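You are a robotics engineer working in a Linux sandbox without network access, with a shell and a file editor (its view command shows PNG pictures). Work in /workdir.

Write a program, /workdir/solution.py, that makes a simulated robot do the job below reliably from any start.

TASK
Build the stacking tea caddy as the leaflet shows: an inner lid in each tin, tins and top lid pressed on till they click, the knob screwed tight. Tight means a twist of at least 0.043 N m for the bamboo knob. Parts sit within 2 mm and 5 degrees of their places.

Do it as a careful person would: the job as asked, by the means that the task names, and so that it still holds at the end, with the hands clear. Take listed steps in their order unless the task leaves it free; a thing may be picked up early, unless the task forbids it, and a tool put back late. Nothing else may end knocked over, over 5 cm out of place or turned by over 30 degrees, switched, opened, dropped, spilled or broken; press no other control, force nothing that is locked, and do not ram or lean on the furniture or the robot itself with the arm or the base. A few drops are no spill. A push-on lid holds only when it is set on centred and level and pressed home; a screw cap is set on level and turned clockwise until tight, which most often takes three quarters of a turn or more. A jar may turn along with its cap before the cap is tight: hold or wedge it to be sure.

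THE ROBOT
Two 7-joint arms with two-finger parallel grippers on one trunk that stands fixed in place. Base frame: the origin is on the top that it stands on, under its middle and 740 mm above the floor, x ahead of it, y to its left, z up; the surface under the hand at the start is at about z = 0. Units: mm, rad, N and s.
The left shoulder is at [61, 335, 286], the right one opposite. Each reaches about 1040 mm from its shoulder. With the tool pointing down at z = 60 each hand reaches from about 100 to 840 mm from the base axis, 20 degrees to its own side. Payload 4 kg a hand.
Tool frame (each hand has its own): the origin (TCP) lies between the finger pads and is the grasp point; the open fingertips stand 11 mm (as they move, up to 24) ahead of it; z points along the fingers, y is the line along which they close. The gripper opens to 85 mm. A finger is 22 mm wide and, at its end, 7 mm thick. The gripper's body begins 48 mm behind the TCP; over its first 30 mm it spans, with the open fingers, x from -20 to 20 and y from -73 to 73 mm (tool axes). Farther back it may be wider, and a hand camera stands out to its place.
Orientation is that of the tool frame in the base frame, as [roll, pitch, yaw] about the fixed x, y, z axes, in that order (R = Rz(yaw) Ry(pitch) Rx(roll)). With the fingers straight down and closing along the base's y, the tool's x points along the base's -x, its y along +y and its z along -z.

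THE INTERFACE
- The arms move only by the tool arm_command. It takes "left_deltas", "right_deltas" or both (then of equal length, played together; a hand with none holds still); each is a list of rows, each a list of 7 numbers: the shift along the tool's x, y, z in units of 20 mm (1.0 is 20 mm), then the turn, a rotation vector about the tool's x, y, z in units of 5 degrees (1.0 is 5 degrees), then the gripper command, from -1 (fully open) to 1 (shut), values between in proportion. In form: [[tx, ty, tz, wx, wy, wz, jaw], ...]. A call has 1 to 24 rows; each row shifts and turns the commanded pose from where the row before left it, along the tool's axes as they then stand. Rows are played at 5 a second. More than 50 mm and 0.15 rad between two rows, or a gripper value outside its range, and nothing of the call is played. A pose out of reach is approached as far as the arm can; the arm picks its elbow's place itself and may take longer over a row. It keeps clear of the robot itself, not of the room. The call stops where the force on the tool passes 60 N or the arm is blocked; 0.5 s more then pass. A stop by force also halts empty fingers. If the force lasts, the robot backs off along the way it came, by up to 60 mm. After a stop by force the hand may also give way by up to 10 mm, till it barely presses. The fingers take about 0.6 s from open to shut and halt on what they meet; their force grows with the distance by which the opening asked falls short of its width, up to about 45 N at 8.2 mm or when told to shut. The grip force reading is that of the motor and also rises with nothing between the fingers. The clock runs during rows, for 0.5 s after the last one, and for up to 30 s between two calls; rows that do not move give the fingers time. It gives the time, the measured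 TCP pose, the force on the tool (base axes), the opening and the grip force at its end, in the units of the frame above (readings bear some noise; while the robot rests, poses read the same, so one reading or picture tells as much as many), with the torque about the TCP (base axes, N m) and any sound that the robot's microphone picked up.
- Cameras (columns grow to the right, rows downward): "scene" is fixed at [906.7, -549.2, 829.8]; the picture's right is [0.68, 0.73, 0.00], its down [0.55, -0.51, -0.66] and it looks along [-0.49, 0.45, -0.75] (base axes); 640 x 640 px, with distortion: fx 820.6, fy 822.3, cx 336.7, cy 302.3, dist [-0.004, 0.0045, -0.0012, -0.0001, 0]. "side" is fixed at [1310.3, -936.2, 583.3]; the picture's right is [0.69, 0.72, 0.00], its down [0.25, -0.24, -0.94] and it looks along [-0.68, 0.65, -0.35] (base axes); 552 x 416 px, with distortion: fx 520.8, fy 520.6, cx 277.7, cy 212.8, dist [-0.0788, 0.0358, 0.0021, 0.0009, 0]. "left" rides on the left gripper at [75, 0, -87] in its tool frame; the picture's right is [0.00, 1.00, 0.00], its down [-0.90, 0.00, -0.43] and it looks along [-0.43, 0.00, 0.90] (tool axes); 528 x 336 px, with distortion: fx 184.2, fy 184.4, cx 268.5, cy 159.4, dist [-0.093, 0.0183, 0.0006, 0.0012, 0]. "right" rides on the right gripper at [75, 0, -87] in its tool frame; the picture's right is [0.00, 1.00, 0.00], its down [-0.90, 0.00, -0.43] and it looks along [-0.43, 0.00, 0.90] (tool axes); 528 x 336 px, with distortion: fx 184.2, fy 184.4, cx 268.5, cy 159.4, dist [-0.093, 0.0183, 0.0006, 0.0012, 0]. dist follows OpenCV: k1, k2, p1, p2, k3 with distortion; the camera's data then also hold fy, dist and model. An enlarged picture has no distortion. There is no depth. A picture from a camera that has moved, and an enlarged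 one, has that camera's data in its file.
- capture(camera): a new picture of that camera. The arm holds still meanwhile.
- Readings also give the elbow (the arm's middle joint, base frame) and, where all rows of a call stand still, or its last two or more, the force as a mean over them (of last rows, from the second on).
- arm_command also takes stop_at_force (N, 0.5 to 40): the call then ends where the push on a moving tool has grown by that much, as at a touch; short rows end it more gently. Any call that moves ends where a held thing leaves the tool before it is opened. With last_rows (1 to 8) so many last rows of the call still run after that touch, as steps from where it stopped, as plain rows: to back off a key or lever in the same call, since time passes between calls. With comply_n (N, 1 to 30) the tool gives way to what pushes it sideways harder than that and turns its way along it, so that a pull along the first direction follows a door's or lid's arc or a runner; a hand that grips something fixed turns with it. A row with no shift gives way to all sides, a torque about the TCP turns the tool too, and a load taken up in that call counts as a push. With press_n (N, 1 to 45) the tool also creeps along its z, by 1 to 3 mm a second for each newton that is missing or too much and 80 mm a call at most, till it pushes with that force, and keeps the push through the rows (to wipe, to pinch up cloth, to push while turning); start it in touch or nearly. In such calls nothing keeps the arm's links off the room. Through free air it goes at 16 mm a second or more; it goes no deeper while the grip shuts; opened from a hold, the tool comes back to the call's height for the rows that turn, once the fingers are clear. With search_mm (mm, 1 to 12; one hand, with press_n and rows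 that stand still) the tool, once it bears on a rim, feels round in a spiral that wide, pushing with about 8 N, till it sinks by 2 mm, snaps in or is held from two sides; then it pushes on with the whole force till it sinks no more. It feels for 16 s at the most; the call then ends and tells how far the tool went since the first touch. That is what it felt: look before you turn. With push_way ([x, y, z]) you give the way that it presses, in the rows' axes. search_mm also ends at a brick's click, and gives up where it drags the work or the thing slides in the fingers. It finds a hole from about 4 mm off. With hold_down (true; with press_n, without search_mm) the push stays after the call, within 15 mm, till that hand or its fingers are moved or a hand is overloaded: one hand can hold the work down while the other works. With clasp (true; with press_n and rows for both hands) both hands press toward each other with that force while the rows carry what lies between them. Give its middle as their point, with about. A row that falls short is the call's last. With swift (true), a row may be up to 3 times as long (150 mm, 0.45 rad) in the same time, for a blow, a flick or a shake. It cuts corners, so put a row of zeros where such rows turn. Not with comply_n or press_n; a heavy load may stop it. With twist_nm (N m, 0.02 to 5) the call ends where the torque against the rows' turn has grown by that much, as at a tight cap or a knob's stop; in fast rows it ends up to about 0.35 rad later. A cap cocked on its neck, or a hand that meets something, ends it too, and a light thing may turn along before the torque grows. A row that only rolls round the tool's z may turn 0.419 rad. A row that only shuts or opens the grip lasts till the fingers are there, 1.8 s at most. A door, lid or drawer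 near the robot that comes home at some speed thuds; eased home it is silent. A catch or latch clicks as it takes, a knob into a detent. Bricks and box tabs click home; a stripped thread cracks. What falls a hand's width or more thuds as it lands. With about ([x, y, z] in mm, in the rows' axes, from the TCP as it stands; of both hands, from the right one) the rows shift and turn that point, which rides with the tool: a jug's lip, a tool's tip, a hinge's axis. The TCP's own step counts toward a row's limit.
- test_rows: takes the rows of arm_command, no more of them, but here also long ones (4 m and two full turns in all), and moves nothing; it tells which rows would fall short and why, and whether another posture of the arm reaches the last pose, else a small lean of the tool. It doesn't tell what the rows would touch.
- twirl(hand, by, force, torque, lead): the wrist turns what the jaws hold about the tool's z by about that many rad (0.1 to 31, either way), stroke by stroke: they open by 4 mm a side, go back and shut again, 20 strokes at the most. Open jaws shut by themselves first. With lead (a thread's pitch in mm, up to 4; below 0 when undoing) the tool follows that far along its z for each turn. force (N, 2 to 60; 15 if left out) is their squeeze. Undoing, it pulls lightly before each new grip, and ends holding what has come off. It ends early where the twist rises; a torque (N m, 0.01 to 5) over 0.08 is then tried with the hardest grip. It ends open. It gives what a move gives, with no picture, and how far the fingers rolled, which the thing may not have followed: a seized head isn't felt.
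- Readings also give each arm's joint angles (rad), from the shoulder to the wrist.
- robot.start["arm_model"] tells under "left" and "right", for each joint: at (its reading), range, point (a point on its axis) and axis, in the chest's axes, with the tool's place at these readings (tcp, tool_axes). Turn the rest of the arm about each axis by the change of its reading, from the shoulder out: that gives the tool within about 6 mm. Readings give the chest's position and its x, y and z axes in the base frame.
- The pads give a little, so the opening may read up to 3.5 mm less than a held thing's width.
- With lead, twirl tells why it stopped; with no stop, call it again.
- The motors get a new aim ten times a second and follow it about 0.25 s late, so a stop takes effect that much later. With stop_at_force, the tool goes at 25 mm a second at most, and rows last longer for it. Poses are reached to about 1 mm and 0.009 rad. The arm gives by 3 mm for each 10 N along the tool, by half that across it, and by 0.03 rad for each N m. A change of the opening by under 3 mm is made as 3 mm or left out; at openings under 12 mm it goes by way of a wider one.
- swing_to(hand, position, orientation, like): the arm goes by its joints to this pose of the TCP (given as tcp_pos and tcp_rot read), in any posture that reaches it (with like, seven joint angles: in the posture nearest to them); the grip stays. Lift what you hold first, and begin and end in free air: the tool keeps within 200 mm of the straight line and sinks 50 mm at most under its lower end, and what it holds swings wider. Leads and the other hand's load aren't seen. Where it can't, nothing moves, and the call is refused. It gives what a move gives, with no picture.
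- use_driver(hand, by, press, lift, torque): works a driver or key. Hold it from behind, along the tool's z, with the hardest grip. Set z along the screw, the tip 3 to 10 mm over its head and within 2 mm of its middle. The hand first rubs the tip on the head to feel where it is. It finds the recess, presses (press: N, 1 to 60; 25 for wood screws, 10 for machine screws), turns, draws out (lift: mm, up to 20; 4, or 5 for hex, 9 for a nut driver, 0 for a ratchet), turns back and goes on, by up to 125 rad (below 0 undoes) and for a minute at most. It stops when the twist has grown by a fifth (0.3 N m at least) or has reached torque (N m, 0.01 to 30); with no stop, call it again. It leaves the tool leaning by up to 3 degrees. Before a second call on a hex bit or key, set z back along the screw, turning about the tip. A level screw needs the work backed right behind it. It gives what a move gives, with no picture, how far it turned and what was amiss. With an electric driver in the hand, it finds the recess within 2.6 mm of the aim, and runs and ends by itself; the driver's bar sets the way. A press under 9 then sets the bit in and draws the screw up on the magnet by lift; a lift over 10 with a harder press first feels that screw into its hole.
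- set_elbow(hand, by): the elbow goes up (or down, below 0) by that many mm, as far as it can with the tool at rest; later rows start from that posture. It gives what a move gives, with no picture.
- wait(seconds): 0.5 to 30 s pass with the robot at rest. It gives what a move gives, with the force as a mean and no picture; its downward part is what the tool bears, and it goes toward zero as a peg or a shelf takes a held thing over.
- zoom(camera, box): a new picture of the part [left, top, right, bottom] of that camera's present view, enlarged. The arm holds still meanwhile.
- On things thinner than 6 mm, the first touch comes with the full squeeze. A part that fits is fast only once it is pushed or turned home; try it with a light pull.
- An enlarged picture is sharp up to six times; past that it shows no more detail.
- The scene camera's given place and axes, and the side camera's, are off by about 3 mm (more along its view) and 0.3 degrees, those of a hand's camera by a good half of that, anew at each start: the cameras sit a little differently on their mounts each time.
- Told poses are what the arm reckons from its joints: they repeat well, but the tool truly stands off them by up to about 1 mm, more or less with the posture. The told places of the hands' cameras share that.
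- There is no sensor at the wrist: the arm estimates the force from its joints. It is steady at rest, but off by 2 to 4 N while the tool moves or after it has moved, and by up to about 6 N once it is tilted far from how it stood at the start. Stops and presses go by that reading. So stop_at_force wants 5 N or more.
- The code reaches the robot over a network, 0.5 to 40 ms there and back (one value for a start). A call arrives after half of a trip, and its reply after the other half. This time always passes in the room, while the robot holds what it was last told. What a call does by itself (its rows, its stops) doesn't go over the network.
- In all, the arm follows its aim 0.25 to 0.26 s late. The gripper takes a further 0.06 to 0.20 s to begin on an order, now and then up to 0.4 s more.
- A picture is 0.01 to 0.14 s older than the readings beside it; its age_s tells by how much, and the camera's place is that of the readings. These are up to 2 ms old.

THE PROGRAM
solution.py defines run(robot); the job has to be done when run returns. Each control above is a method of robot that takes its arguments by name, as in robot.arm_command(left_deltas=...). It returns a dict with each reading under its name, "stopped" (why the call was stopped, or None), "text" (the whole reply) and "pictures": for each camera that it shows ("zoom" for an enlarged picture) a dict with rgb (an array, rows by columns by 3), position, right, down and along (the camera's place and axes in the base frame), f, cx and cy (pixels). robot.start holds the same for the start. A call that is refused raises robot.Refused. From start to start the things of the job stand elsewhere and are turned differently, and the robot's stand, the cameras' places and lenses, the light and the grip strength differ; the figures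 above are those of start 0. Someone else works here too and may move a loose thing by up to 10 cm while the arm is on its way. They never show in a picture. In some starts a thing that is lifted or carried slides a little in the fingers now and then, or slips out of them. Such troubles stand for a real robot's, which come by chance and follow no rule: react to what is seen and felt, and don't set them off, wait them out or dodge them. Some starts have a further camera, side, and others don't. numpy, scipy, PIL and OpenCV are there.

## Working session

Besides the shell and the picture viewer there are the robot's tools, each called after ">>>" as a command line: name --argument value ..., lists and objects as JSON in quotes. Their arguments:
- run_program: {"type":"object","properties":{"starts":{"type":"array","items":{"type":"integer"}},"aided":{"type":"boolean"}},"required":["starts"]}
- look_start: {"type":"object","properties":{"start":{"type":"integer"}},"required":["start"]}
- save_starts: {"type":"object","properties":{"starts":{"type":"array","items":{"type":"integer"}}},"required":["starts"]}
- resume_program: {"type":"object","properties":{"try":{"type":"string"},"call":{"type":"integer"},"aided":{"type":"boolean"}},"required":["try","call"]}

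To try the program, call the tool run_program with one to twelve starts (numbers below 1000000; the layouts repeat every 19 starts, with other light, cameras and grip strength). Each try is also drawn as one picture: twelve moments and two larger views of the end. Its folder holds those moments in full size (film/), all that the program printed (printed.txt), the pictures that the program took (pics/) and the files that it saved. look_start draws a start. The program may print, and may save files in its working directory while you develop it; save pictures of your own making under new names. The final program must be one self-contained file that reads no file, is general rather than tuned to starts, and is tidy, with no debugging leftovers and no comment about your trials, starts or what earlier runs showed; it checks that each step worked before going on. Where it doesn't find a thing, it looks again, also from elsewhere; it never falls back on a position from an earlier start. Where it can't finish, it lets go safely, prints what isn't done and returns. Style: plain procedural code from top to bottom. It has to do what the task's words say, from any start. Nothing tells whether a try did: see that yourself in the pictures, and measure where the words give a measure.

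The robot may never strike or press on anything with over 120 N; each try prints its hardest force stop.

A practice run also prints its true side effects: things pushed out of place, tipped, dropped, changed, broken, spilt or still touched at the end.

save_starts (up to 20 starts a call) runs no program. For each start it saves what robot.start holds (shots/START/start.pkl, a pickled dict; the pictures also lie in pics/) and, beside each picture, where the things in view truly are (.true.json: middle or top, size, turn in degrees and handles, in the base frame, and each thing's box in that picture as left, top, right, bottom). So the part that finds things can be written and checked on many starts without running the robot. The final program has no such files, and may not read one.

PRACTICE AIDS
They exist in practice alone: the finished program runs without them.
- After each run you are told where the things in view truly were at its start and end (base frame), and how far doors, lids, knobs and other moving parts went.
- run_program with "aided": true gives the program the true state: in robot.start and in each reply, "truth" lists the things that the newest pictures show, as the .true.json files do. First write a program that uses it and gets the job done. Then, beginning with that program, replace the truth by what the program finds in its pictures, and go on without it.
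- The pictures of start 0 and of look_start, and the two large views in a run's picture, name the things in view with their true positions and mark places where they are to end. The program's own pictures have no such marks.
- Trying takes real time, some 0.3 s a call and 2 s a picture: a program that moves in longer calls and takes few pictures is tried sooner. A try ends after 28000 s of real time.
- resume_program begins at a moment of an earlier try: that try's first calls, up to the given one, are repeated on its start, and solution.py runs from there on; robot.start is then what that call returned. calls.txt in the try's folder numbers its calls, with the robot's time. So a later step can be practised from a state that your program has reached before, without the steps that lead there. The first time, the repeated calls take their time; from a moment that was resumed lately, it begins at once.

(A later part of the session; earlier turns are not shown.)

```bash
cd /workdir; cat dev/e_task.py
```

```text
# ---------------------------------------------------------------- choosing a grasp

def hand_points(opening):
    """Points on the outside of a hand, in the tool's frame: those of its fingers, and those of its body, camera
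    and wrist."""
    half, tip = opening / 2, fingertip(opening)
    boxes = [((-11, 11), (half, half + 8), (-10, tip)), ((-14, 14), (half, half + 28), (-35, -10)),
             ((-20, 20), (0, 74), (-90, -35)), ((-55, 105), (0, 25), (-120, -82)), ((-45, 90), (0, 45), (-170, -135)),
             ((-45, 45), (0, 45), (-250, -190)), ((-55, 55), (0, 55), (-350, -280))]
    points = [np.stack(np.meshgrid(*[np.linspace(*side, 3) for side in box]), -1).reshape(-1, 3) for box in boxes]
    return [np.vstack([*group, np.vstack(group) * [1, -1, 1]]) for group in (points[:2], points[2:])]


def beyond_work(points, *places):
    """How far points lie outside the area that is known to be clear: that over which the parts were spread, with
    some more places. Outside it, other things may stand, such as the leaflet."""
    ways = circle(1, 0, np.arange(0, 2 * np.pi, np.pi / 8)).T
    bounds = np.vstack([job['spread'] @ ways + 55, *(place @ ways + 25 for place in places)]).max(0)
    return (points @ ways - bounds).max(-1)


def pose_cost(hand, pose, opening, posts):
    """How awkward a pose is: a turned or tilted wrist, a hand low outside the clear area, and small gaps to the
    table, the robot and upright posts (x, y, radius, height)."""
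    position, heading, tilt = pose
    fingers, body = (position + points @ frame(heading, tilt).T for points in hand_points(opening))
    points = np.vstack([fingers, body])
    posts = np.array(posts + [(0, 0, 70, 900), (60, 330, 55, 900), (60, -330, 55, 900)])
    aside = np.linalg.norm(points[:, None, :2] - posts[:, :2], axis=2) - posts[:, 2]
    gap = min(np.maximum(aside, points[:, 2:] - posts[:, 3]).min(), 3 * (body[:, 2].min() - 3))
    astray = max(0, np.minimum(beyond_work(body, position) - 0.5 * body[:, 2], 280 - body[:, 2]).max())
    return (4 * abs(heading - outward(hand, position)) + 30 * abs(tilt) + 1.5 * astray
            + 6 * max(0, 8 - gap) + 0.7 * max(0, 25 - gap))


def posts_except(seen):
    """The loose parts other than this one, as posts."""
    return [(*middle(name, other)[:2], PARTS[name].radius, PARTS[name].height)
            for name, other in job['loose'] if other is not seen]


def upright_pose(held, origin, heading):
    """The pose of the hand that stands the held part upright on the origin."""
    return carrying(held.origin, origin, heading, np.arctan2(held.axes[0, 2], -held.axes[2, 2]))


def placing_heading(hand, name, held, base):
    """The best heading at which to set the held part on the caddy, with its cost."""
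    origin = np.r_[job['axis'][hand][:2], base]
    choices = [(np.inf, None)]
    for turn in np.radians([0, 30, -30, 60, -60, 90, -90]):
        position, heading, tilt = pose = upright_pose(held, origin, outward(hand, origin) + turn)
        if all(reaches(hand, position + rise * UP, heading, tilt) for rise in (0, 60)):
            choices.append((pose_cost(hand, pose, GRIPS[PARTS[name].shape].opening, posts_except(None)), heading))
    return min(choices, key=lambda choice: choice[0])


def grip_for(name, seen):
    """An upturned inner lid is taken by its rim."""
    return GRIPS['rim' if name == 'inner lid' and seen.axes[2, 2] < 0 else PARTS[name].shape]


def grasp_pose(name, seen, heading, tilt):
    """The pose of the hand round the part, and the part's pose in the tool's frame."""
    how, axes = grip_for(name, seen), frame(heading, tilt)
    position = seen.origin + seen.axes[:, 2] * how.level - axes[:, 2] * how.depth
    lowest = position[2] - fingertip(how.width) * np.cos(tilt) - 11 * abs(np.sin(tilt))
    position = position + UP * max(0, how.floor - lowest)
    return (position, heading, tilt), relative(seen, position, axes)


def obstacles(hand, seen):
    """Everything on the table but the part seen, as posts."""
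    return posts_except(seen) + [(*job['axis'][hand][:2], 29, caddy_height()), (*job['axis'][hand][:2], 62, 22)]


def grasps(name, seen, hands):
    """The grasps within reach as (cost, hand, pose, held), the cheapest first. The fingers close across the axis.
    A grasp costs more for each one like it that has failed."""
    axis, choices = seen.axes[:, 2], []
    for hand in hands:
        bearing = outward(hand, seen.origin)
        turns = np.radians(np.arange(-120, 121, 15))
        if abs(axis[2]) < 0.97:
            turns = wrap(np.arctan2(axis[1], axis[0]) - bearing + np.array([0, np.pi]))
        for tilt in np.radians([0, 10, 17, 24, 31, 38, -15, -25] + [45, 55, 62] * bool(axis[2] < 0.97)):
            for turn in turns:
                pose, held = grasp_pose(name, seen, bearing + turn, tilt)
                if all(reaches(hand, pose[0] + rise * UP, *pose[1:]) for rise in (0, 110)):
                    cost = pose_cost(hand, pose, grip_for(name, seen).opening, obstacles(hand, seen))
                    cost += 70 * sum(np.linalg.norm(frame(*pose[1:]) - axes) < 0.7 for axes in job['failed grasps'])
                    choices.append((cost + 6 * arms[hand]['parked'], hand, pose, held))
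    return sorted(choices, key=lambda choice: choice[0])


def free_spot(hand, seen, tilt):
    """The best pose at that tilt in which to put the part down with room around it, and its cost."""
    posts, choices = obstacles(hand, seen), [(np.inf, None)]
    for x, y in product(range(250, 701, 50), range(-200, 201, 50)):
        room = min(-beyond_work(np.array([x, y, 0])), *(np.hypot(x - post[0], y - post[1]) - post[2] for post in posts))
        for turn in np.radians([0, 40, -40, 80, -80] if room > 50 else []):
            pose = np.array([x, y, 32.0]), outward(hand, (x, y)) + turn, tilt
            if all(reaches(hand, pose[0] + rise * UP, *pose[1:]) for rise in (0, 110)):
                strain = 0.3 * max(0, 110 - room) + 0.5 * max(0, stretch(hand, pose) - 600)
                choices.append((pose_cost(hand, pose, 73, posts) + strain, pose))
    return min(choices, key=lambda choice: choice[0])


def choose_grasp(name, seen, base, hands):
    """The hand, its pose round the part, and None if it can then set the part on the caddy. If no grasp allows
    that, the last is the pose in which to put the part down again, as near to upright as the hand can turn it."""
    options = grasps(name, seen, hands)
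    direct = [option for option in options if option[3].axes[2, 2] < -0.2 and seen.axes[2, 2] > -0.5][:12]
    choices = [(cost + placing_heading(hand, name, held, base)[0], hand, pose, None)
               for cost, hand, pose, held in direct]
    if seen.axes[2, 2] < 0.7 and all(choice[0] > 90 for choice in choices):
        for hand, tilt in product(hands, np.radians([-42, -30, -15, 0, 30, 45, 55, 62])):
            spot_cost, rest = free_spot(hand, seen, tilt)
            for cost, side, pose, held in options:
                lean = lean_of(frame(0, tilt) @ held.axes)
                if side == hand:
                    choices.append((cost + spot_cost + 100 * lean + 80 * (lean > np.pi / 2), hand, pose, rest))
    cost, *choice = min(choices, key=lambda choice: choice[0], default=[np.inf])
    if cost > (200 if seen.axes[2, 2] > 0.7 else 550):
        raise Trouble(f'no hand can get at the {name}')
    return choice


# ---------------------------------------------------------------- stacking

def sits_right(hand, name, base, proud, seen):
    """Whether the part seen on top of the caddy is level and at its height; if so it gives the caddy's axis."""
    point = axis_point(name, seen)
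    rise = point[2] - PARTS[name].height * 0.75 - base
    least_match = 0.46 if name == 'inner lid' else GOOD_MATCH
    if seen.match < least_match or lean_of(seen.axes) > 0.06 or not -4 < rise < 4 + 2 * proud:
        return False
    job['axis'][hand] = (point - depth_error(hand, point, UP, 0 if proud else rise)) * [1, 1, 0]
    return True


def inspect(hand):
    """Look at the part that was put on last, from up to three sides. Gives whether it sits right, which measures
    the caddy's axis for this hand too, and the clearest sight of it."""
    name, base = STEPS[job['done'] - 1]
    proud = GRIPS[PARTS[name].shape].proud if name == 'knob' or clicks_missing() > 0 else 0
    sights = []
    for turn in (0, 0.6, -0.6):
        sights.append(look_at_stack(hand, name, base + proud / 2, turn))
        if sits_right(hand, name, base, proud, sights[-1]):
            return True, sights[-1]
    return False, max(sights, key=lambda seen: seen.match)


def check_stack(hand):
    if not inspect(hand)[0]:
        raise Trouble('the top of the caddy is no longer in its place')


def approach(name, base):
    """Bring the better hand over the part and measure it there; follow the part if it has been moved."""
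    for _ in range(5):
        seen = find(name)
        forget(seen)
        hand, (position, heading, tilt), _ = choose_grasp(name, seen, base, SIDE)
        if arms[hand]['parked']:
            check_stack(hand)
        arms[hand]['opening'] = grip_for(name, seen).opening
        travel(hand, position + 75 * UP - 15 * frame(heading, tilt)[:, 2], heading, tilt)
        centre = middle(name, seen)
        close = recognise(zoom(hand, centre, PARTS[name].radius * 1.3 + 32), name, centre, 16)
        if close.match > PARTS[name].match:
            job['loose'].insert(0, (name, close))
            if np.linalg.norm(middle(name, close) - centre) < 25:
                return hand, close
        else:
            others = len(job['loose'])
            grip(hand, 85)
            spot(hand, capture(hand), name, 1, near=centre)
            job['loose'] = job['loose'][others:] + job['loose'][:others]
    raise Trouble(f'the {name} could not be found from close by')


def take(hand, name, seen, heading, tilt):
    """Come down on the part and close the fingers. Gives how the part should lie in them."""
    how = grip_for(name, seen)
    position = grasp_pose(name, seen, heading, tilt)[0][0]
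    arms[hand]['opening'] = how.opening
    job['failed grasps'].append(frame(heading, tilt))
    travel(hand, position + 45 * (seen.axes[:, 2] if seen.axes[2, 2] > 0.7 else UP), heading, tilt)
    if feel(hand, position, step=8) and tool(hand)[0][2] > position[2] + 2:
        raise Trouble(f'the fingers met something on their way to the {name}')
    grip(hand, 0)
    if abs(width(hand) - how.width) > 4:
        raise Trouble(f'the fingers did not close on the {name}')
    job['failed grasps'].clear()
    held = relative(seen, *tool(hand))
    return held._replace(origin=held.origin * [1, 0, 1])


def put_down(hand, name, held, position, heading, tilt):
    """Lower the held part until it touches the table, let it settle out of the fingers, and note where it is.
    Fingers that opened wide inside an inner lid's dish would carry it off."""
    axes = frame(heading, tilt)
    origin = position + axes @ held.origin
    position = position + UP * (resting_height(PARTS[name].shape, axes @ held.axes) - origin[2])
    travel(hand, position + 30 * UP, heading, tilt, hanging=50)
    feel(hand, position - 2 * UP)
    grip(hand, min(85, width(hand) + 22, 2 * width(hand)))
    arms[hand]['taken from'] = None
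    move(hand, arms[hand]['position'] + 70 * UP)
    job['loose'].insert(0, (name, Seen(0, origin * [1, 1, 0], np.eye(3))))
    if abs(joints(hand)[4]) > 1:
        park(hand)


def pick(name, base):
    """Take the part off the table, first turning it over if need be. Gives the hand and how the part lies in it."""
    for _ in range(4):
        hand, seen = approach(name, base)
        _, pose, rest = choose_grasp(name, seen, base, [hand])
        forget(seen)
        held = take(hand, name, seen, *pose[1:])
        arms[hand]['taken from'] = pose
        if not rest:
            return hand, held
        put_down(hand, name, held, *rest)
    raise Trouble(f'the {name} does not come upright')


def take_off(hand, name, seen):
    """Take a part that sits wrong off the caddy and stand it on the table. An inner lid comes up with its high
    side first: pulled straight, it would jam."""
    low_side, lean = np.arctan2(seen.axes[1, 2], seen.axes[0, 2]), lean_of(seen.axes)
    bearing = outward(hand, seen.origin)
    heading = bearing + wrap(2 * (low_side - bearing)) / 2
    way = -np.sign(np.cos(heading - low_side))
    tilt = np.clip(way * lean, -0.4, 0.6)
    rest = free_spot(hand, seen, tilt - way * lean)[1]
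    if not rest:
        raise Trouble(f'there is no room to put the {name} down')
    held = take(hand, name, seen, heading, tilt)
    edge = seen.origin + circle(np.cos(lean), -np.sin(lean), [low_side])[0] * PARTS[name].radius
    point = (edge - arms[hand]['position']) @ arms[hand]['axes']
    tilt += way * np.clip(0.45 - lean, 0, 0.2) * (name == 'inner lid')
    follow(hand, [carrying(point, edge + rise * UP, heading, tilt) for rise in (0, 25)], 4, 0.04)
    put_down(hand, name, held, *rest)


def line_up(hand, name, held, base):
    """Hover with the part upright over the caddy, going by the camera. Gives how the part lies in the fingers."""
    hover = np.r_[job['axis'][hand][:2], caddy_height() + 35]
    heading = placing_heading(hand, name, held, base)[1]
    if heading is None:
        raise Trouble(f'the hand cannot hold the {name} upright over the caddy')
    for _ in range(3):
        travel(hand, *upright_pose(held, hover, heading), hanging=np.linalg.norm(held.origin))
        held = look_in_hand(hand, name, held)
        if abs(upright_pose(held, hover, heading)[2] - arms[hand]['tilt']) < 0.035:
            break
    return held


def lower_level(hand, held, seat):
    """Lower a part straight onto its seat until it rests. True if it came all the way down."""
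    goal = seat + 8 * UP - tool(hand)[1] @ (held.origin + 8 * held.axes[:, 2])
    settle(hand, goal + 12 * UP)
    feel(hand, goal - 5 * UP)
    return tool(hand)[0][2] < goal[2] + 2.5


def lower_edge_first(hand, held, seat, entry):
    """Tilt a part, dip its low edge past the tin's rim, slide it against the wall, and lay the part level. True if
    the edge got past the rim."""
    _, heading, tilt = upright_pose(held, seat, arms[hand]['heading'])
    lean = 0.25 if tilt < 0.1 else -0.25
    low_side = circle(-np.sign(lean), 0, [heading])[0]
    edge = held.origin + entry.radius * low_side @ frame(heading, tilt)

    def pose(beyond, rise, leaning):
        return carrying(edge, seat + (entry.radius + beyond) * low_side + rise * UP, heading, tilt + leaning)

    follow(hand, [pose(entry.clear, entry.dip + 23, lean)])
    settle(hand, pose(entry.clear, entry.dip + 10, lean)[0])
    follow(hand, [pose(entry.clear, entry.dip, lean), pose(entry.push, entry.dip, lean),
                  pose(entry.push, entry.dip, 0), pose(entry.end, -0.5, 0)], 1.5, 0.035, stop_at_force=7)
    position, axes = tool(hand)
    return (position + axes @ edge - seat)[2] < entry.dip + 2


def set_on(hand, name, held, base):
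    """Bring the part onto the caddy and let go. The foot and the stud are chamfered, so what goes on them is lowered
    level, and aimed a little aside if it lands on the rim."""
    how = GRIPS[PARTS[name].shape]
    seat = job['axis'][hand] + UP * (base + how.proud)
    if STEPS[job['done'] - 1][0] in ('foot', 'top lid'):
        down = False
        for aside in [np.zeros(3), *circle(1.1, 0, np.radians([0, 180, 60, 240, 120, 300])),
                      *circle(2.2, 0, np.radians(np.arange(0, 360, 40)))]:
            held = line_up(hand, name, held, base)
            down = lower_level(hand, held, seat + aside)
            if down:
                break
    else:
        down = lower_edge_first(hand, line_up(hand, name, held, base), seat, PLUG if name == 'inner lid' else SKIRT)
    if not down:
        raise Trouble(f'the {name} did not go on')
    grip(hand, how.opening)
    arms[hand]['taken from'] = None


def press_home(hand, name, base):
    """Press on the part with the fingertips until all joints have clicked, or it is felt to be down. True if so."""
    opening, level = GRIPS[PARTS[name].shape].press
    for turn in (0, 1.2, -1.2):
        if clicks_missing() <= 0:
            break
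        follow(hand, [(arms[hand]['position'], outward(hand, job['axis'][hand]) + turn, 0)])
        if touch_top(hand, opening, base + level) < HOME and turn:
            job['clicks'] += clicks_missing()
        press(hand)
    return clicks_missing() <= 0


def let_go(hand):
    """After a mishap: put back what the hand still holds, open the fingers and rise."""
    arm = arms[hand]
    if arm['parked']:
        return
    taken_from, arm['taken from'] = arm['taken from'], None
    with suppress(Trouble):
        if taken_from and width(hand) > 6:
            travel(hand, taken_from[0] + 30 * UP, *taken_from[1:], hanging=50)
            feel(hand, taken_from[0] - 2 * UP)
    with suppress(Trouble):
        if arm['opening'] < width(hand) + 1:
            grip(hand, min(85, width(hand) + 13))
        move(hand, arm['position'] + 50 * UP)


def review(hand):
    """Look at the top of the caddy and press it home. A part that sits wrong or won't click is taken off again, and
    the step of a missing part counts as not done, down to a part that is in order."""
    for _ in range(12):
        name, base = STEPS[job['done'] - 1]
        right, seen = inspect(hand)
        loose = name in ('inner lid', 'knob')
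        unpressed = not loose and clicks_missing() > 0
        if right and not unpressed:
            return
        if not loose and not unpressed:
            break
        try:
            if not (right and press_home(hand, name, base)):
                job['mishap'] = True
                if seen.match > SURE_MATCH:
                    print(f'The {name} does not sit right and is taken off.')
                    take_off(hand, name, seen)
                else:
                    job['done'] -= 1
        except Trouble as trouble:
            print(f'{name}: {trouble}')
            let_go(hand)
    raise Trouble(f'the {name} does not sit right')


def add_part(name, base):
    """One try at a step of the leaflet."""
    try:
        hand, held = pick(name, base)
        set_on(hand, name, held, base)
    except Trouble as trouble:
        print(f'{name}: {trouble}')
        hand = min(SIDE, key=lambda side: arms[side]['parked'])
        let_go(hand)
    job['done'] += 1
    review(hand)
    if abs(joints(hand)[4]) > 1:
        park(hand)


# ---------------------------------------------------------------- screwing

def holding_pose(hand, base):
    """A grip on the top lid from the hand's own side, with the camera below, that leaves room above the knob."""
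    tilt = np.radians(-62)
    for heading in SIDE[hand] * np.radians([90, 75, 60, 45]):
        position = job['axis'][hand] + UP * (base + 15.5) - 12 * frame(heading, tilt)[:, 2]
        if stretch(hand, (position, heading, tilt)) > 320:
            break
    return position, heading, tilt


def turn_knob(turner, heading, base):
    """Turn the knob clockwise in short strokes, until both wrists feel the twist with which the fingers slip."""
    how, holder = GRIPS['knob'], OTHER[turner]

    def twist():
        return (job['now'][turner + '_wrist_torque'][2] - job['now'][holder + '_wrist_torque'][2]) / 2

    check_stack(turner)
    position = job['axis'][turner] + UP * (base + 13 + fingertip(how.width))
    arms[turner]['opening'] = how.width + 12
    follow(turner, [(arms[turner]['position'], heading + 0.35, 0)])
    if feel(turner, position + 13 * UP, step=8):
        raise Trouble('the turning hand met something')
    settle(turner, position)
    twists = [0] * 13
    for stroke in range(100):
        grip(turner, how.width - (4.5 if stroke < 72 else 9))
        if abs(width(turner) - how.width) > 3.5:
            raise Trouble('the fingers did not close on the knob')
        follow(turner, [(position - 2 * UP, heading - 0.25 - 0.05 * (2 * stroke % 5), 0)], turn=0.14, loaded=True)
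        loaded = twist()
        grip(turner, how.width + 9)
        twists = twists[1:] + [loaded - twist()]
        if min(np.median(twists), twists[-1]) > TIGHT:
            return
        follow(turner, [(position, heading + 0.35, 0)], turn=0.14, loaded=True)
    raise Trouble('the knob did not come tight')


def screw_knob(lid_base, knob_base):
    """One hand holds the top lid while the other turns the knob; both let go whatever happens. Gives the holder."""
    holder = 'left' if job['axis']['left'][1] > 0 else 'right'
    turner = OTHER[holder]
    check_stack(holder)
    position, heading, tilt = holding_pose(holder, lid_base)
    back = -55 * frame(heading, tilt)[:, 2]
    arms[holder]['opening'] = 85
    follow(holder, [(position + 2 * back + 55 * UP, heading, tilt), (position + back, heading, tilt)])
    try:
        if feel(holder, position, step=8):
            raise Trouble('the holding hand met something')
        grip(holder, 0)
        if abs(width(holder) - GRIPS['top'].width) > 4:
            raise Trouble('the fingers did not close on the top lid')
        arms[turner]['parked'] = False
        follow(turner, [gate(turner)])
        turn_knob(turner, heading, knob_base)
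    finally:
        let_go(turner)
        with suppress(Trouble):
            park(turner)
        grip(holder, 85)
        follow(holder, [(position + back, heading, tilt), (position + 2 * back + 55 * UP, heading, tilt),
                        (position + 2 * back + 85 * UP, heading, 0)])
    return holder


def tighten(lid_base, knob_base):
    """Screw the knob on, then feel that it is down on the lid, and press shut any joint that has popped open."""
    for _ in range(3):
        try:
            hand = screw_knob(lid_base, knob_base)
        except Trouble as trouble:
            print(f'knob: {trouble}')
            for hand in SIDE:
                park(hand)
            continue
        check_stack(hand)
        if not press_home(hand, 'top lid', lid_base):
            raise Trouble('a joint has popped open and does not click again')
        if touch_top(hand, 14, knob_base + PARTS['knob'].height) < 2:
            return
    raise Trouble('the knob could not be screwed tight')


# ---------------------------------------------------------------- the job

def prepare(robot):
    """Note where the hands stand and how the cameras sit."""
    job.update(robot=robot, now=robot.start, done=0, clicks=0, mishap=False, loose=[], axis={}, grey={}, cameras={})
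    job['failed grasps'] = []
    for hand in SIDE:
        arms[hand] = {'opening': 85, 'parked': False, 'mount error': np.zeros(3), 'taken from': None}
        adopt_pose(hand)
    for camera, picture in robot.start['pictures'].items():
        view = job['cameras'][camera] = as_view(picture, camera)
        if camera in arms:
            position, axes = tool(camera)
            view.update({key: view[key] @ axes for key in ('right', 'down', 'along')})
            view['position'] = (view['position'] - position) @ axes


def locate_foot():
    """Find the parts, and calibrate both hand cameras on the foot."""
    for _ in range(3):
        survey(to_fetch())
        foot = find('foot')
        job['spread'] = np.array([seen.origin for _, seen in job['loose']] + [[100, -100, 0], [100, 100, 0]])
        forget(foot)
        job.update(done=1, axis={hand: foot.origin for hand in SIDE})
        try:
            for hand in SIDE:
                calibrate(hand)
            return
        except Trouble as trouble:
            print(f'foot: {trouble}')
            job.update(done=0, axis={})
    raise Trouble('the foot could not be measured')


def run(robot):
    prepare(robot)
    try:
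        locate_foot()
        for _ in range(len(STEPS) + 14):
            if to_fetch():
                add_part(*STEPS[job['done']])
        if to_fetch():
            raise Trouble(f'the {to_fetch()[0]} could not be put on')
        tighten(STEPS[-2][1], STEPS[-1][1])
        print('The caddy is built.')
    except Trouble as trouble:
        print(f'Stopped: {trouble}. Still to be put on: {", ".join(to_fetch()) or "nothing"}. The knob is not tight.')
        for hand in SIDE:
            let_go(hand)
    for hand in SIDE:
        with suppress(Trouble):
            park(hand)
```

```bash
cd /workdir; cat dev/b_pics.py dev/d_look.py
```

```text
# ---------------------------------------------------------------- pictures

def project(view, points):
    """Pixels of points given in the base frame."""
    d = points - view['position']
    depth = np.maximum(d @ view['along'], 1.0)
    x, y = d @ view['right'] / depth, d @ view['down'] / depth
    if 'dist' in view:
        k1, k2, p1, p2, k3 = view['dist']
        r2 = x * x + y * y
        gain = 1 + r2 * (k1 + r2 * (k2 + r2 * k3))
        x, y = x * gain + 2 * p1 * x * y + p2 * (r2 + 2 * x * x), y * gain + p1 * (r2 + 2 * y * y) + 2 * p2 * x * y
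    return np.stack([view['cx'] + view['f'] * x, view['cy'] + view.get('fy', view['f']) * y], -1)


def on_plane(view, pixel, z):
    """The point at height z that a pixel looks at."""
    lens = np.array([[view['f'], 0, view['cx']], [0, view.get('fy', view['f']), view['cy']], [0, 0, 1]])
    x, y = cv2.undistortPoints(np.array([[pixel]], float), lens, view.get('dist')).ravel()
    ray = view['along'] + x * view['right'] + y * view['down']
    return view['position'] + ray * (z - view['position'][2]) / min(ray[2], -1e-6)


def sample(image, pixels):
    flat = np.float32(pixels).reshape(-1, pixels.shape[-2], 2)
    return cv2.remap(image, flat, None, cv2.INTER_LINEAR).reshape(pixels.shape[:-1] + image.shape[2:])


def circle(radius, height, angles):
    return np.c_[radius * np.cos(angles), radius * np.sin(angles), np.full(len(angles), float(height))]


def outline(shape, eye):
    """Edge points of a part that can be seen from the eye, and their tangents, all in the part's frame."""
    points, tangents = [], []
    for r, z in SHAPES[shape]['rings'] + (SHAPES[shape]['below'] if eye[2] < 0 else []):
        angles = np.linspace(0, 2 * np.pi, int(12 + 1.6 * r), endpoint=False)
        points.append(circle(r, z, angles))
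        tangents.append(circle(1, 0, angles + np.pi / 2))
    for r, low, high in SHAPES[shape]['walls']:
        if np.hypot(*eye[:2]) > r + 0.3 * abs(eye[2]):
            angles = np.arctan2(eye[1], eye[0]) + np.array([-1, 1]) * np.arccos(r / np.hypot(*eye[:2]))
            for z in np.arange(low + 1, high, 3.0):
                points.append(circle(r, z, angles))
                tangents.append([UP, UP])
    points, tangents = np.vstack(points), np.vstack(tangents)
    solid = np.zeros((600, 600), np.uint8)
    cv2.fillPoly(solid, [np.int32(np.array(SHAPES[shape]['section']) * 8 + [0, 8])], 1)
    solid = cv2.erode(solid, np.ones((5, 5), np.uint8))
    rays = (eye - points) / np.linalg.norm(eye - points, axis=1, keepdims=True)
    steps = points[:, None] + rays[:, None] * np.arange(0.5, 80, 0.5)[:, None]
    cells = np.clip([steps[..., 2] * 8 + 8, np.hypot(steps[..., 0], steps[..., 1]) * 8], 0, 599).astype(int)
    visible = ~solid[cells[0], cells[1]].any(1)
    return points[visible], tangents[visible]


def edge_field(view, blur):
    """Each pixel's edge as a vector: its length the strength (0 to 1), its angle twice the edge's."""
    blur = round(blur * 4) / 4
    if blur not in view['edges']:
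        image = cv2.GaussianBlur(np.sqrt(view['rgb'].astype(np.float32) + 4), (0, 0), blur)
        gx, gy = (cv2.Sobel(image, -1, *way, scale=blur / 8) for way in ((1, 0), (0, 1)))
        field = np.dstack([(gy * gy - gx * gx).mean(2), -2 * (gx * gy).mean(2)])
        size = np.sqrt(np.linalg.norm(field, axis=2, keepdims=True)) + 1e-6
        view['edges'][blur] = field / size / (size + 0.25)
    return view['edges'][blur]


def freedom(shifts, turns=()):
    """Rows for fit: each the largest shift, or the largest turn as a rotation vector, to try either way."""
    return np.array([[*shift, 0, 0, 0] for shift in shifts] + [[0, 0, 0, *turn] for turn in turns], float)


def fit(view, shape, origin, axes, moves, hidden=None):
    """Lay a part's outline on the picture's edges: a search over the moves, then least squares."""
    points, tangents = outline(shape, (view['position'] - origin) @ axes)
    if hidden:
        visible = ~hidden(origin + points @ axes.T)
        points, tangents = points[visible], tangents[visible]
    count = len(moves)

    def posed(amounts):
        change = np.atleast_2d(amounts) @ moves
        turned = Rotation.from_rotvec(change[:, 3:]).as_matrix() @ axes
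        return origin + change[:, :3] + (axes - turned)[:, :, 2] * points[:, 2].mean(), turned

    def drawn(amounts):
        origins, turned = posed(amounts)
        world = origins[:, None] + points @ turned.transpose(0, 2, 1)
        pixels = project(view, world)
        way = project(view, world + 0.1 * tangents @ turned.transpose(0, 2, 1)) - pixels
        return pixels, np.arctan2(way[..., 1], way[..., 0])

    def strength(blur, pixels, angles):
        edges = sample(edge_field(view, blur), pixels)
        return edges[..., 0] * np.cos(2 * angles) + edges[..., 1] * np.sin(2 * angles)

    scale = view['f'] / np.linalg.norm(origin - view['position'])
    travel = np.linalg.norm(drawn(np.eye(count))[0] - drawn(np.zeros(count))[0], axis=2).mean(1)
    coarse, fine = max(0.8, 0.8 * scale), max(0.7, 0.25 * scale)
    while np.prod(2 * (travel // coarse) + 1) > 4000:
        coarse *= 1.1
    grid = np.stack(np.meshgrid(*[np.arange(-n, n + 1) / max(n, 1) for n in travel // coarse]), -1).reshape(-1, count)
    results = []
    for amounts in grid[np.argsort(-strength(coarse, *drawn(grid)).mean(1))[:4]]:
        for window in np.repeat([coarse, 0.5 * coarse + 0.5 * fine, fine], 4) + 0.3:
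            pixels, angles = drawn(amounts + np.vstack([np.zeros(count), 0.01 * np.eye(count)]))
            normals = np.c_[-np.sin(angles[0]), np.cos(angles[0])]
            offsets = np.linspace(-2.5, 2.5, 21)[:, None] * window
            across = np.maximum(strength(fine, pixels[0] + offsets[..., None] * normals, angles[0]), 0)
            across *= np.exp(-0.25 * (offsets / window) ** 2)
            slopes = ((pixels[1:] - pixels[0]) * normals).sum(2) / 0.01
            weighted = slopes * across.max(0)
            amounts = amounts + np.linalg.solve(weighted @ slopes.T + 2 * np.eye(count),
                                                weighted @ offsets[across.argmax(0), 0] - 2 * amounts)
        origins, turned = posed(amounts)
        results.append(Seen(strength(fine, *drawn(amounts)).mean(), origins[0], turned[0]))
    return max(results, key=lambda seen: seen.match)


def table_colour(view):
    """The middle colour of the picture where it shows the table, against which other colours are judged."""
    spots = np.stack(np.meshgrid(np.arange(80, 900, 10.0), np.arange(-250, 250, 10.0), [0.0]), -1).reshape(-1, 3)
    pixels = project(view, spots)
    inside = ((pixels > 0) & (pixels < np.array(view['rgb'].shape[1::-1]) - 1)).all(1)
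    inside &= (spots - view['position']) @ view['along'] > 0.5 * np.linalg.norm(spots - view['position'], axis=1)
    return np.median(sample(view['rgb'], pixels[inside]) if inside.sum() > 20 else view['rgb'].reshape(-1, 3), 0) + 1


def colour_mask(view, colour):
    """Where the picture has that colour. The tins' glossy walls look paler when seen steeply from above."""
    smooth = cv2.GaussianBlur(view['rgb'].astype(np.float32), (0, 0), 0.6)
    r, g, b = (smooth / view['grey'] + 0.03).transpose(2, 0, 1)
    pale = 0.45 if view['steep'] else 1
    if colour == 'green':
        return (g > 1.35 ** pale * r) & (g > 1.2 ** pale * b)
    if colour == 'red':
        return (r > 1.65 ** pale * g) & (r > 1.65 ** pale * b)
    if colour == 'blue':
        return (b > 1.6 ** pale * r) & (b > 1.35 ** pale * g)
    if colour == 'bamboo':
        return (r > 1.3 * b) & (g > 1.13 * b) & (r > 1.06 * g) & (r < 1.55 * g) & (r > 0.45)
    if colour == 'dark':
        return np.maximum(np.maximum(r, g), b) < 0.62
    if colour == 'bright':
        return np.minimum(np.minimum(r, g), b) > 1.3
    return (g > 0.5) & (g < 1.3) & (abs(r - b) < 0.2 * g)


def colour_share(view, colour, points):
    return sample(np.float32(colour_mask(view, colour)), project(view, points)).mean()


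def patches(view, name):
    """Places on the table where the picture has a patch of the part's colour and size. After a mishap, a lid may
    lie with its bright underside up."""
    part, places = PARTS[name], []
    kinds = [(part.colour, *part.patch)] + [('bright', 300, 5000)] * (job['mishap'] and 'lid' in name)
    for colour, least, largest in kinds:
        _, _, stats, centres = cv2.connectedComponentsWithStats(np.uint8(colour_mask(view, colour)))
        for area, centre in zip(stats[1:, cv2.CC_STAT_AREA], centres[1:]):
            place = on_plane(view, centre, part.ring[1])
            ray = place - view['position']
            size = area * (ray @ view['along']) ** 3 / view['f'] ** 2 / np.linalg.norm(ray)
            if least < size < largest and 0 < place[0] < 1050 and abs(place[1]) < 520:
                places.append(place * [1, 1, 0])
    return places


def middle(name, seen):
    return seen.origin + seen.axes[:, 2] * PARTS[name].height / 2


def lean_of(axes):
    return np.arctan2(np.hypot(*axes[:2, 2]), axes[2, 2])


def resting_height(shape, axes):
    """How high a part's origin is when it rests on the table with these axes."""
    return max(r * np.hypot(*axes[:2, 2]) - z * axes[2, 2] for r, z in SHAPES[shape]['section'])


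def colours_agree(view, name, seen):
    """Whether the part has its colour where it should show, and the table lies around it."""
    part = PARTS[name]
    eye = (view['position'] - seen.origin) @ seen.axes
    ring = seen.origin + circle(*part.ring, np.arctan2(eye[1], eye[0]) + np.linspace(-0.9, 0.9, 15)) @ seen.axes.T
    around = middle(name, seen) * [1, 1, 0] + circle(part.radius * 1.3 + 9, 0, np.arange(0, 2 * np.pi, 0.15))
    wall_hidden = np.hypot(*eye[:2]) < part.radius + 0.25 * abs(eye[2])
    hidden = {'tin': wall_hidden, 'top': wall_hidden and eye[2] < 0, 'inner': eye[2] < 0}.get(part.shape)
    return (hidden or colour_share(view, part.colour, ring) > 0.4) and colour_share(view, 'table', around) > 0.3


def recognise(view, name, place, span):
    """The part as it stands or lies within span of a place on the table. After a mishap it may be upturned too;
    undersides are much alike, so their match is marked down."""
    part = PARTS[name]
    best = Seen(0, place, np.eye(3))
    for lean in [0] + SHAPES[part.shape]['rests']:
        if lean and not job['mishap'] and (lean > 90 or best.match > 0.45 and best.axes[2, 2] == 1):
            break
        moves = freedom(span * np.eye(3)[:2], [0.27 * UP] if lean % 180 else [])
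        for yaw in range(0, 360, 30) if lean % 180 else [0]:
            axes = Rotation.from_euler('ZY', [yaw, lean], degrees=True).as_matrix()
            origin = np.r_[place[:2] - axes[:2, 2] * part.height / 2, resting_height(part.shape, axes) if lean else 0]
            seen = fit(view, part.shape, origin, axes, moves)
            seen = seen._replace(match=seen.match - 0.1 * (lean > 90))
            if seen.match > best.match + 0.03 * (best.axes[2, 2] == 1) and colours_agree(view, name, seen):
                best = seen
    return best


# ---------------------------------------------------------------- looking

def as_view(picture, camera):
    """A picture with its camera's data as arrays, and a hand camera's place put right by its calibration."""
    view = {key: np.array(value, float) if isinstance(value, list) else value for key, value in picture.items()}
    if camera in arms:
        view['position'] = view['position'] + tool(camera)[1] @ arms[camera]['mount error']
    return dict(view, edges={}, grey=job['grey'].get(camera), steep=camera in arms)


def capture(camera):
    view = as_view(call('capture', camera=camera)['pictures'][camera], camera)
    view['grey'] = job['grey'][camera] = table_colour(view)
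    return view


def zoom(camera, centre, radius):
    """An enlarged picture of what lies within the radius of a point."""
    wide = dict(job['cameras'][camera])
    if camera in arms:
        position, axes = tool(camera)
        wide.update({key: axes @ wide[key] for key in ('right', 'down', 'along')})
        wide['position'] = position + axes @ wide['position']
    size = np.array(wide['rgb'].shape[1::-1])
    half = max(16, radius * wide['f'] / np.linalg.norm(centre - wide['position']))
    pixel = np.clip(project(wide, centre), 8, size - 8)
    box = [*np.maximum(pixel - half, 0), *np.minimum(pixel + half, size)]
    return as_view(call('zoom', camera=camera, box=[int(edge) for edge in box])['pictures']['zoom'], camera)


def spot(camera, wide, name, count, near=None):
    """Add up to count more of that part to the loose parts: guessed in a wide picture, confirmed in a zoom."""
    guesses = [recognise(wide, name, place, PARTS[name].radius + 6) for place in patches(wide, name)
               if near is None or np.linalg.norm(place[:2] - near[:2]) < 160]
    for guess in sorted(guesses, key=lambda seen: -seen.match)[:count + 3]:
        centre = middle(name, guess)
        taken = [(middle(*loose), 32) for loose in job['loose']] + [(axis, 55) for axis in job['axis'].values()]
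        if count and guess.match > 0.15 and all(np.linalg.norm(centre[:2] - at[:2]) > room for at, room in taken):
            seen = recognise(zoom(camera, centre, PARTS[name].radius * 1.3 + 22), name, centre, 8)
            if seen.match > PARTS[name].match:
                job['loose'].append((name, seen))
                count -= 1


def known(name):
    return [seen for other, seen in job['loose'] if other == name]


def forget(seen):
    job['loose'] = [loose for loose in job['loose'] if loose[1] is not seen]


def to_fetch():
    return [name for name, _ in STEPS[job['done']:]]


def survey(wanted):
    """Look for the parts still to be put on until the wanted ones are known: with the fixed cameras, then with
    the hands from above."""
    lookouts = [(camera, None) for camera in job['cameras'] if camera not in arms]
    lookouts += [(hand, x) for x in (450, 250, 620) for hand in SIDE]
    for camera, x in lookouts:
        if all(len(known(name)) >= wanted.count(name) for name in wanted):
            break
        for hand in SIDE:
            park(hand)
        if x:
            arms[camera].update(parked=False, opening=85)
            follow(camera, [(np.array([x, 260.0 * SIDE[camera], 350]), SIDE[camera] * np.pi / 2, -0.3)])
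        wide = capture(camera)
        for name in PARTS:
            if len(known(name)) < to_fetch().count(name):
                spot(camera, wide, name, to_fetch().count(name) - len(known(name)))


def find(name):
    survey([name])
    if not known(name):
        raise Trouble(f'the {name} is nowhere to be seen')
    return known(name)[0]


def shows_knob(view, seen):
    """Whether an inner lid's knob stands out dark from its dish. An empty tin has the same rings, but no knob."""
    rings = [circle(radius, height, np.arange(0, 2 * np.pi, 0.3)) for radius, height in ((3.5, 16.4), (17, 1.2))]
    knob, dish = (np.median(sample(view['rgb'], project(view, seen.origin + ring @ seen.axes.T))) for ring in rings)
    return knob < 0.5 * dish


def fit_on_stack(view, name, origin):
    """The part on top of the caddy. An inner lid that isn't clearly level may be cocked in the tin's mouth."""
    part, flat = PARTS[name], np.eye(3)[:2]
    ray = origin + UP * part.height * 0.7 - view['position']
    ray /= np.linalg.norm(ray)
    seen = fit(view, part.shape, origin, np.eye(3), freedom([*5 * flat, 6 * ray]))
    seen = fit(view, part.shape, seen.origin, seen.axes, freedom([*2 * flat, 3 * ray], 0.1 * flat))
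    if name != 'inner lid':
        return seen
    fits = [fit(view, part.shape, origin + 2 * UP, np.eye(3), freedom([*2.5 * flat, 3 * ray], 0.35 * flat))]
    for yaw, lean in product(range(0, 360, 30), [25, 40] if max(seen.match, fits[0].match) < 0.52 else []):
        axes = Rotation.from_euler('ZY', [yaw, lean], degrees=True).as_matrix()
        cocked = fit(view, part.shape, origin + 9 * UP - 6 * axes[:, 2], axes, freedom([*6 * flat, 4 * ray]))
        fits.append(fit(view, part.shape, cocked.origin, axes, freedom([*1.5 * flat, 2 * ray], 0.14 * flat)))
    seen, *fits = [other._replace(match=other.match * shows_knob(view, other)) for other in [seen, *fits]]
    cocked = max(fits, key=lambda other: other.match)
    return cocked if cocked.match > seen.match + 0.03 else seen


def look_at_stack(hand, name, base, turn=0):
    """Hover over the caddy and measure the part on top, which should have its underside at that height."""
    part = PARTS[name]
    origin = np.r_[job['axis'][hand][:2], base]
    travel(hand, np.r_[origin[:2], caddy_height() + 52], outward(hand, origin) + turn, 0)
    if arms[hand]['opening'] < 70:
        grip(hand, 73)
    return fit_on_stack(zoom(hand, origin + UP * part.height * 0.7, part.radius * 0.9 + 20), name, origin)


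def depth_error(hand, point, axis, excess):
    """A picture tells distance least well: the shift along the camera's ray that explains an excess along an axis."""
    position, axes = tool(hand)
    ray = point - position - axes @ job['cameras'][hand]['position']
    return ray * excess / (ray @ axis)


def axis_point(name, seen):
    """The point of a part's axis near its top, which the pictures fix best."""
    return seen.origin + seen.axes[:, 2] * PARTS[name].height * 0.75


def calibrate(hand):
    """Look at the foot from three sides: that tells where it is and how the camera sits on this hand."""
    place = job['axis'][hand]
    travel(hand, np.r_[place[:2], 170], outward(hand, place), 0)
    wide = capture(hand)
    nearby = [recognise(wide, 'foot', patch, 25) for patch in patches(wide, 'foot')]
    best = max(nearby, key=lambda seen: seen.match, default=None)
    if best is None or best.match < FAIR_MATCH:
        raise Trouble('the foot is not where it was seen')
    job['axis'][hand] = best.origin
    equations, places = [], []
    for turn in (-1.5, 1.5, 0):
        seen = look_at_stack(hand, 'foot', 0, turn)
        if seen.match < FAIR_MATCH:
            raise Trouble('the foot does not show clearly')
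        equations.append(np.c_[np.eye(3)[:, :2], -tool(hand)[1]])
        places.append(axis_point('foot', seen) - UP * PARTS['foot'].height * 0.75)
    solution = np.linalg.lstsq(np.vstack(equations), np.concatenate(places), rcond=None)[0]
    job['axis'][hand] = np.r_[solution[:2], 0]
    arms[hand]['mount error'] = arms[hand]['mount error'] + solution[2:]


def relative(seen, position, axes):
    """A part's pose in the frame of a tool that stands at this position with these axes."""
    return Seen(seen.match, (seen.origin - position) @ axes, axes.T @ seen.axes)


def look_in_hand(hand, name, held):
    """Measure how the part lies in the fingers. Like held, the answer is in the tool's frame."""
    part = PARTS[name]
    position, axes = tool(hand)
    if abs(width(hand) - GRIPS[part.shape].width) > 4:
        raise Trouble(f'the {name} is not in the fingers')
    origin, turned = position + axes @ held.origin, axes @ held.axes
    view = zoom(hand, origin + turned[:, 2] * part.height * 0.6, part.radius + part.height * 0.3 + 12)

    def behind_fingers(points):
        eye = (view['position'] - position) @ axes
        rays = (points - view['position']) @ axes
        shares = np.minimum((np.array([[11], [0], [-11]]) - eye[0]) / rays[:, 0], 1)
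        crossings = eye + shares[..., None] * rays
        inside = (crossings[..., 0] < 11.5) & (crossings[..., 2] < fingertip(width(hand)) + 1)
        return (inside & (abs(crossings[..., 1]) > width(hand) / 2 - 1)).any(0)

    fits = [fit(view, part.shape, origin, turned, freedom((axes * spans).T, [axes[:, 1] * pitch]), behind_fingers)
            for spans, pitch in (([2.5, 1.5, 2.5], 0.05), ([7, 1.5, 9], 0.3))]
    seen = fits[1] if fits[1].match > fits[0].match + 0.03 else fits[0]
    if seen.match < 0.2:
        raise Trouble(f'the {name} does not show in the fingers')
    slide = (seen.origin - origin) @ axes[:, 2]
    if abs(slide) < 3.5:
        seen = seen._replace(origin=seen.origin - depth_error(hand, axis_point(name, seen), axes[:, 2], slide))
    return relative(seen, position, axes)
```

```bash
cd /workdir; cat dev/z_debug.py dev/x20.py dev/x21.py dev/ed.py; ls runs | tail -30; ls runs/083_start4004; cat runs/083_start4004/printed.txt
```

```text
import time as _time, pickle as _pickle
np.set_printoptions(precision=1, suppress=True, linewidth=200)
_T = {'truth': []}
import builtins as _b
def _log(*a):
    with open('log.txt', 'a') as f: _b.print('[%d %.0f]' % (_T.get('n', 0), job['now']['clock']), *a, file=f)
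def print(*a):
    _log('PRINT', *a); _b.print('[%d]' % _T.get('n', 0), *[x.replace('; the commanded pose is now the measured one', '') if isinstance(x, str) else x for x in a])
def _nm(n): return 'foot' if 'foot' in n else 'knob' if 'knob' in n else n.replace('stacking ', '')
def _true(name, c):
    L = [t for t in _T['truth'] if _nm(t['name']) == name]
    if not L: return ''
    t = min(L, key=lambda t: np.linalg.norm(c - t['centre']))
    return 'err %s tilt %s' % (c - t['centre'], t['tilt'])
_call = call
def call(control, **a):
    if control == 'swing_to': _log('  swing', a['hand'], job['now'][a['hand'] + '_joint angles'])
    r = _call(control, **a); _T['n'] = _T.get('n', 0) + 1
    if control == 'set_elbow': _log('  elbow', a['hand'], _T.get('last'), '->', r[a['hand'] + '_elbow'], r[a['hand'] + '_joint angles'])
    if control == 'arm_command':
        h = 'left' if 'left_deltas' in a else 'right'; _T['last'] = (r[h + '_elbow'], r[h + '_joint angles'])
        if r[h + '_elbow'][2] < _T.get('low' + h, [0, 0, 999])[2]: _T['low' + h] = r[h + '_elbow'] + [_T['n']]
    if control == 'capture': _log('capture', a['camera'])
    if 'truth' in r and control in ('zoom', 'capture'): _T['truth'] = r['truth']
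    if 'truth' in r and control in ('zoom', 'capture'):
        odd = [(t['name'], int(t['centre'][2]), t['tilt']) for t in r['truth'] if t['tilt'] > 1 and t['name'] != 'leaflet']
        lids = sum(t['name'] == 'inner lid' for t in r['truth'])
        if odd != _T.get('odd', []): _log('  ODD', odd)
        _T['odd'] = odd; _T['lids'] = lids
    for l in r['text'].splitlines():
        if l.startswith('heard') and l != 'heard: snap': print(l)
        if l.startswith('heard') or ('out of reach' in l and control != 'set_elbow') or (l.startswith('stopped') and 'as much as' not in l): _log('  !!', l[:300])
    return r
def _ang(s): return round(float(np.degrees(np.arccos(np.clip(s.axes[2, 2], -1, 1)))), 1)
_recognise = recognise
def recognise(view, name, place, span):
    s = _recognise(view, name, place, span)
    if 'dist' not in view: _log('  see', name, 'm %.2f' % s.match, middle(name, s), 'tilt', _ang(s), _true(name, middle(name, s)))
    return s
_las = look_at_stack
def look_at_stack(hand, name, base, turn=0):
    s = _las(hand, name, base, turn)
    _log('  stack', hand, name, 'm %.2f' % s.match, axis_point(name, s) - UP * (PARTS[name].height * .75 + base), 'tilt', _ang(s), _true(name, middle(name, s)), 'J', joints(hand)[[2, 4, 5]])
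    return s
_lih = look_in_hand
def look_in_hand(hand, name, held):
    s = _lih(hand, name, held); p, R = tool(hand)
    _log('  held', name, 'm %.2f' % s.match, 'moved', s.origin - held.origin, 'pitch', round(float(np.degrees(s.axes[0, 2] - held.axes[0, 2])), 1), 'w', width(hand), _true(name, p + R @ middle(name, s)))
    return s
_cg = choose_grasp
def choose_grasp(name, seen, base, hands):
    h, p, r = _cg(name, seen, base, hands)
    f = lambda p: '%s turn %.0f tilt %.0f' % (p[0], np.degrees(p[1] - outward(h, p[0])), np.degrees(p[2])) if p else ''
    if len(hands) == 1: _log('GRASP', name, h, f(p), 'REST ' + f(r) if r else '')
    return h, p, r
_feel = feel
def feel(hand, position, step=3):
    t = _feel(hand, position, step)
    if t or step == 3: _log('  feel', t, tool(hand)[0] - position, 'F', force(hand))
    return t
_press = press
def press(hand):
    n = _T['n']; t = _press(hand); _log('  press steps', _T['n'] - n - 2, 'clicks', job['clicks'], 'z', tool(hand)[0][2], 'w', width(hand)); return t
_cal = calibrate
def calibrate(hand):
    _cal(hand); _log('CAL', hand, job['axis'][hand], arms[hand]['mount error'])
_grip = grip
def grip(hand, opening):
    tw = lambda: (job['now'][hand + '_wrist_torque'][2] - job['now'][OTHER[hand] + '_wrist_torque'][2]) / 2
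    b = tw(); _grip(hand, opening)
    if opening == 37: _T.setdefault('tw', []).append(int(round(100 * (b - tw()))))
def _save(tag):
    j = {k: v for k, v in job.items() if k not in ('robot', 'now')}
    j['cameras'] = {c: dict(v, rgb=np.zeros(v['rgb'].shape, np.uint8), edges={}) for c, v in job['cameras'].items()}
    j['loose'] = [(n, tuple(s)) for n, s in job['loose']]
    import zlib
    open('state_%d_%s.bin' % (_T['n'], tag.replace(' ', '_')), 'wb').write(zlib.compress(_pickle.dumps((j, arms, {k: v for k, v in job['now'].items() if k != 'pictures'}, _T['n']))))
def _load(robot, blob):
    import zlib, base64
    j, a, now, _T['n'] = _pickle.loads(zlib.decompress(base64.b64decode(blob)))
    j['loose'] = [(n, Seen(*s)) for n, s in j['loose']]
    job['mishap'] = False; job['failed grasps'] = []; job.update(j, robot=robot, now=now); arms.update(a); job.setdefault('spread', np.array(globals().get('_SPREAD', [[0, 0, 0]]), float))
_ap = add_part
def add_part(name, base):
    _save(name + str(base)); return _ap(name, base)
_sk = screw_knob
def screw_knob(*a):
    _save('screw'); return _sk(*a)
_run = run
def run(robot):
    t = _time.process_time()
    try: _run(robot)
    finally:
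        _log('END twists', len(_T.get('tw', [])), *_T.get('tw', []), 'clicks', job['clicks'], 'cpu %.0f' % (_time.process_time() - t))
        _log('LOW', _T.get('lowleft'), _T.get('lowright'))
        print('strokes', len(_T.get('tw', [])), *_T.get('tw', [])[-10:], 'odd', _T.get('odd'), _T.get('lids'))
_tt = touch_top
def touch_top(hand, opening, level):
    r = _tt(hand, opening, level); _log('  TOUCH', opening, level, 'proud %.1f' % r); return r
_lef = lower_edge_first
def lower_edge_first(hand, held, seat, *a):
    r = _lef(hand, held, seat, *a); _log('  EDGE', a[0].radius, r, 'short %.1f' % (tool(hand)[0][2] - upright_pose(held, seat, arms[hand]['heading'])[0][2]), 'F', force(hand), bool(job['now']['stopped'])); return r
def run(robot):
    _load(robot, _BLOB)
    job['now'] = robot.start
    adopt_pose('right'); adopt_pose('left')
    n = job['done']
    for _ in range(3):
        if job['done'] == n: add_part(*STEPS[job['done']])
    for h in SIDE: park(h)
    print('LOW', _T.get('lowleft'), _T.get('lowright'))
def run(robot):
    _load(robot, _BLOB)
    job['now'] = robot.start
    adopt_pose('right'); adopt_pose('left')
    hand = 'left'; print(joints(hand), tool(hand)[0], arms[hand]['heading'])
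    position = np.array([290, 550.0 * SIDE[hand], 390]); heading = outward(hand, position)
    for d in ([0, 0, 0], [0, 0, 50], [0, 0, 100], [0, 0, 160], [60, 0, 100], [120, 0, 100], [100, -100, 100], [0, 80, 100]):
        try:
            call('swing_to', hand=hand, position=(position + d).tolist(), like=USUAL_POSTURE.tolist(), orientation=Rotation.from_matrix(frame(heading, 0)).as_euler('xyz').tolist())
            print(d, 'ok', joints(hand)); break
        except Trouble as t: print(d, t)
def sub(f, a, b):
    s = open(f).read()
    assert s.count(a) == 1, (f, a, s.count(a))
    open(f, 'w').write(s.replace(a, b))
def swap(f, start, end, new):
    s = open(f).read()
    i = s.index(start); j = s.index(end, i + 1) if end else len(s)
    open(f, 'w').write(s[:i] + new + s[j:])
077_start2029
078_start3013
078_start3021
078_start3022
078_start3023
078_start3024
078_start3025
078_start3026
078_start3027
078_start3028
078_start3029
078_start3030
078_start3035
079_start4000
079_start4001
079_start4002
079_start4003
079_start4004
079_start4005
079_start4006
079_start4007
079_start4008
079_start4009
079_start4010
079_start4011
080_start4005
081_start4005
082_start4005
083_start4004
084_start4004
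calls.txt
film
film.png
log.txt
pics
printed.txt
solution.py
state_219_knob189.bin
state_245_knob189.bin
state_273_knob189.bin
[234] heard: thud
[257] knob: a pose was out of reach
[260] heard: thud
[261] heard: thud
[262] heard: thud
[294] knob: the knob is nowhere to be seen
[306] LOW [406.8, 161.9, 455.0, 223] [318.9, -386.9, 613.0, 296]
```

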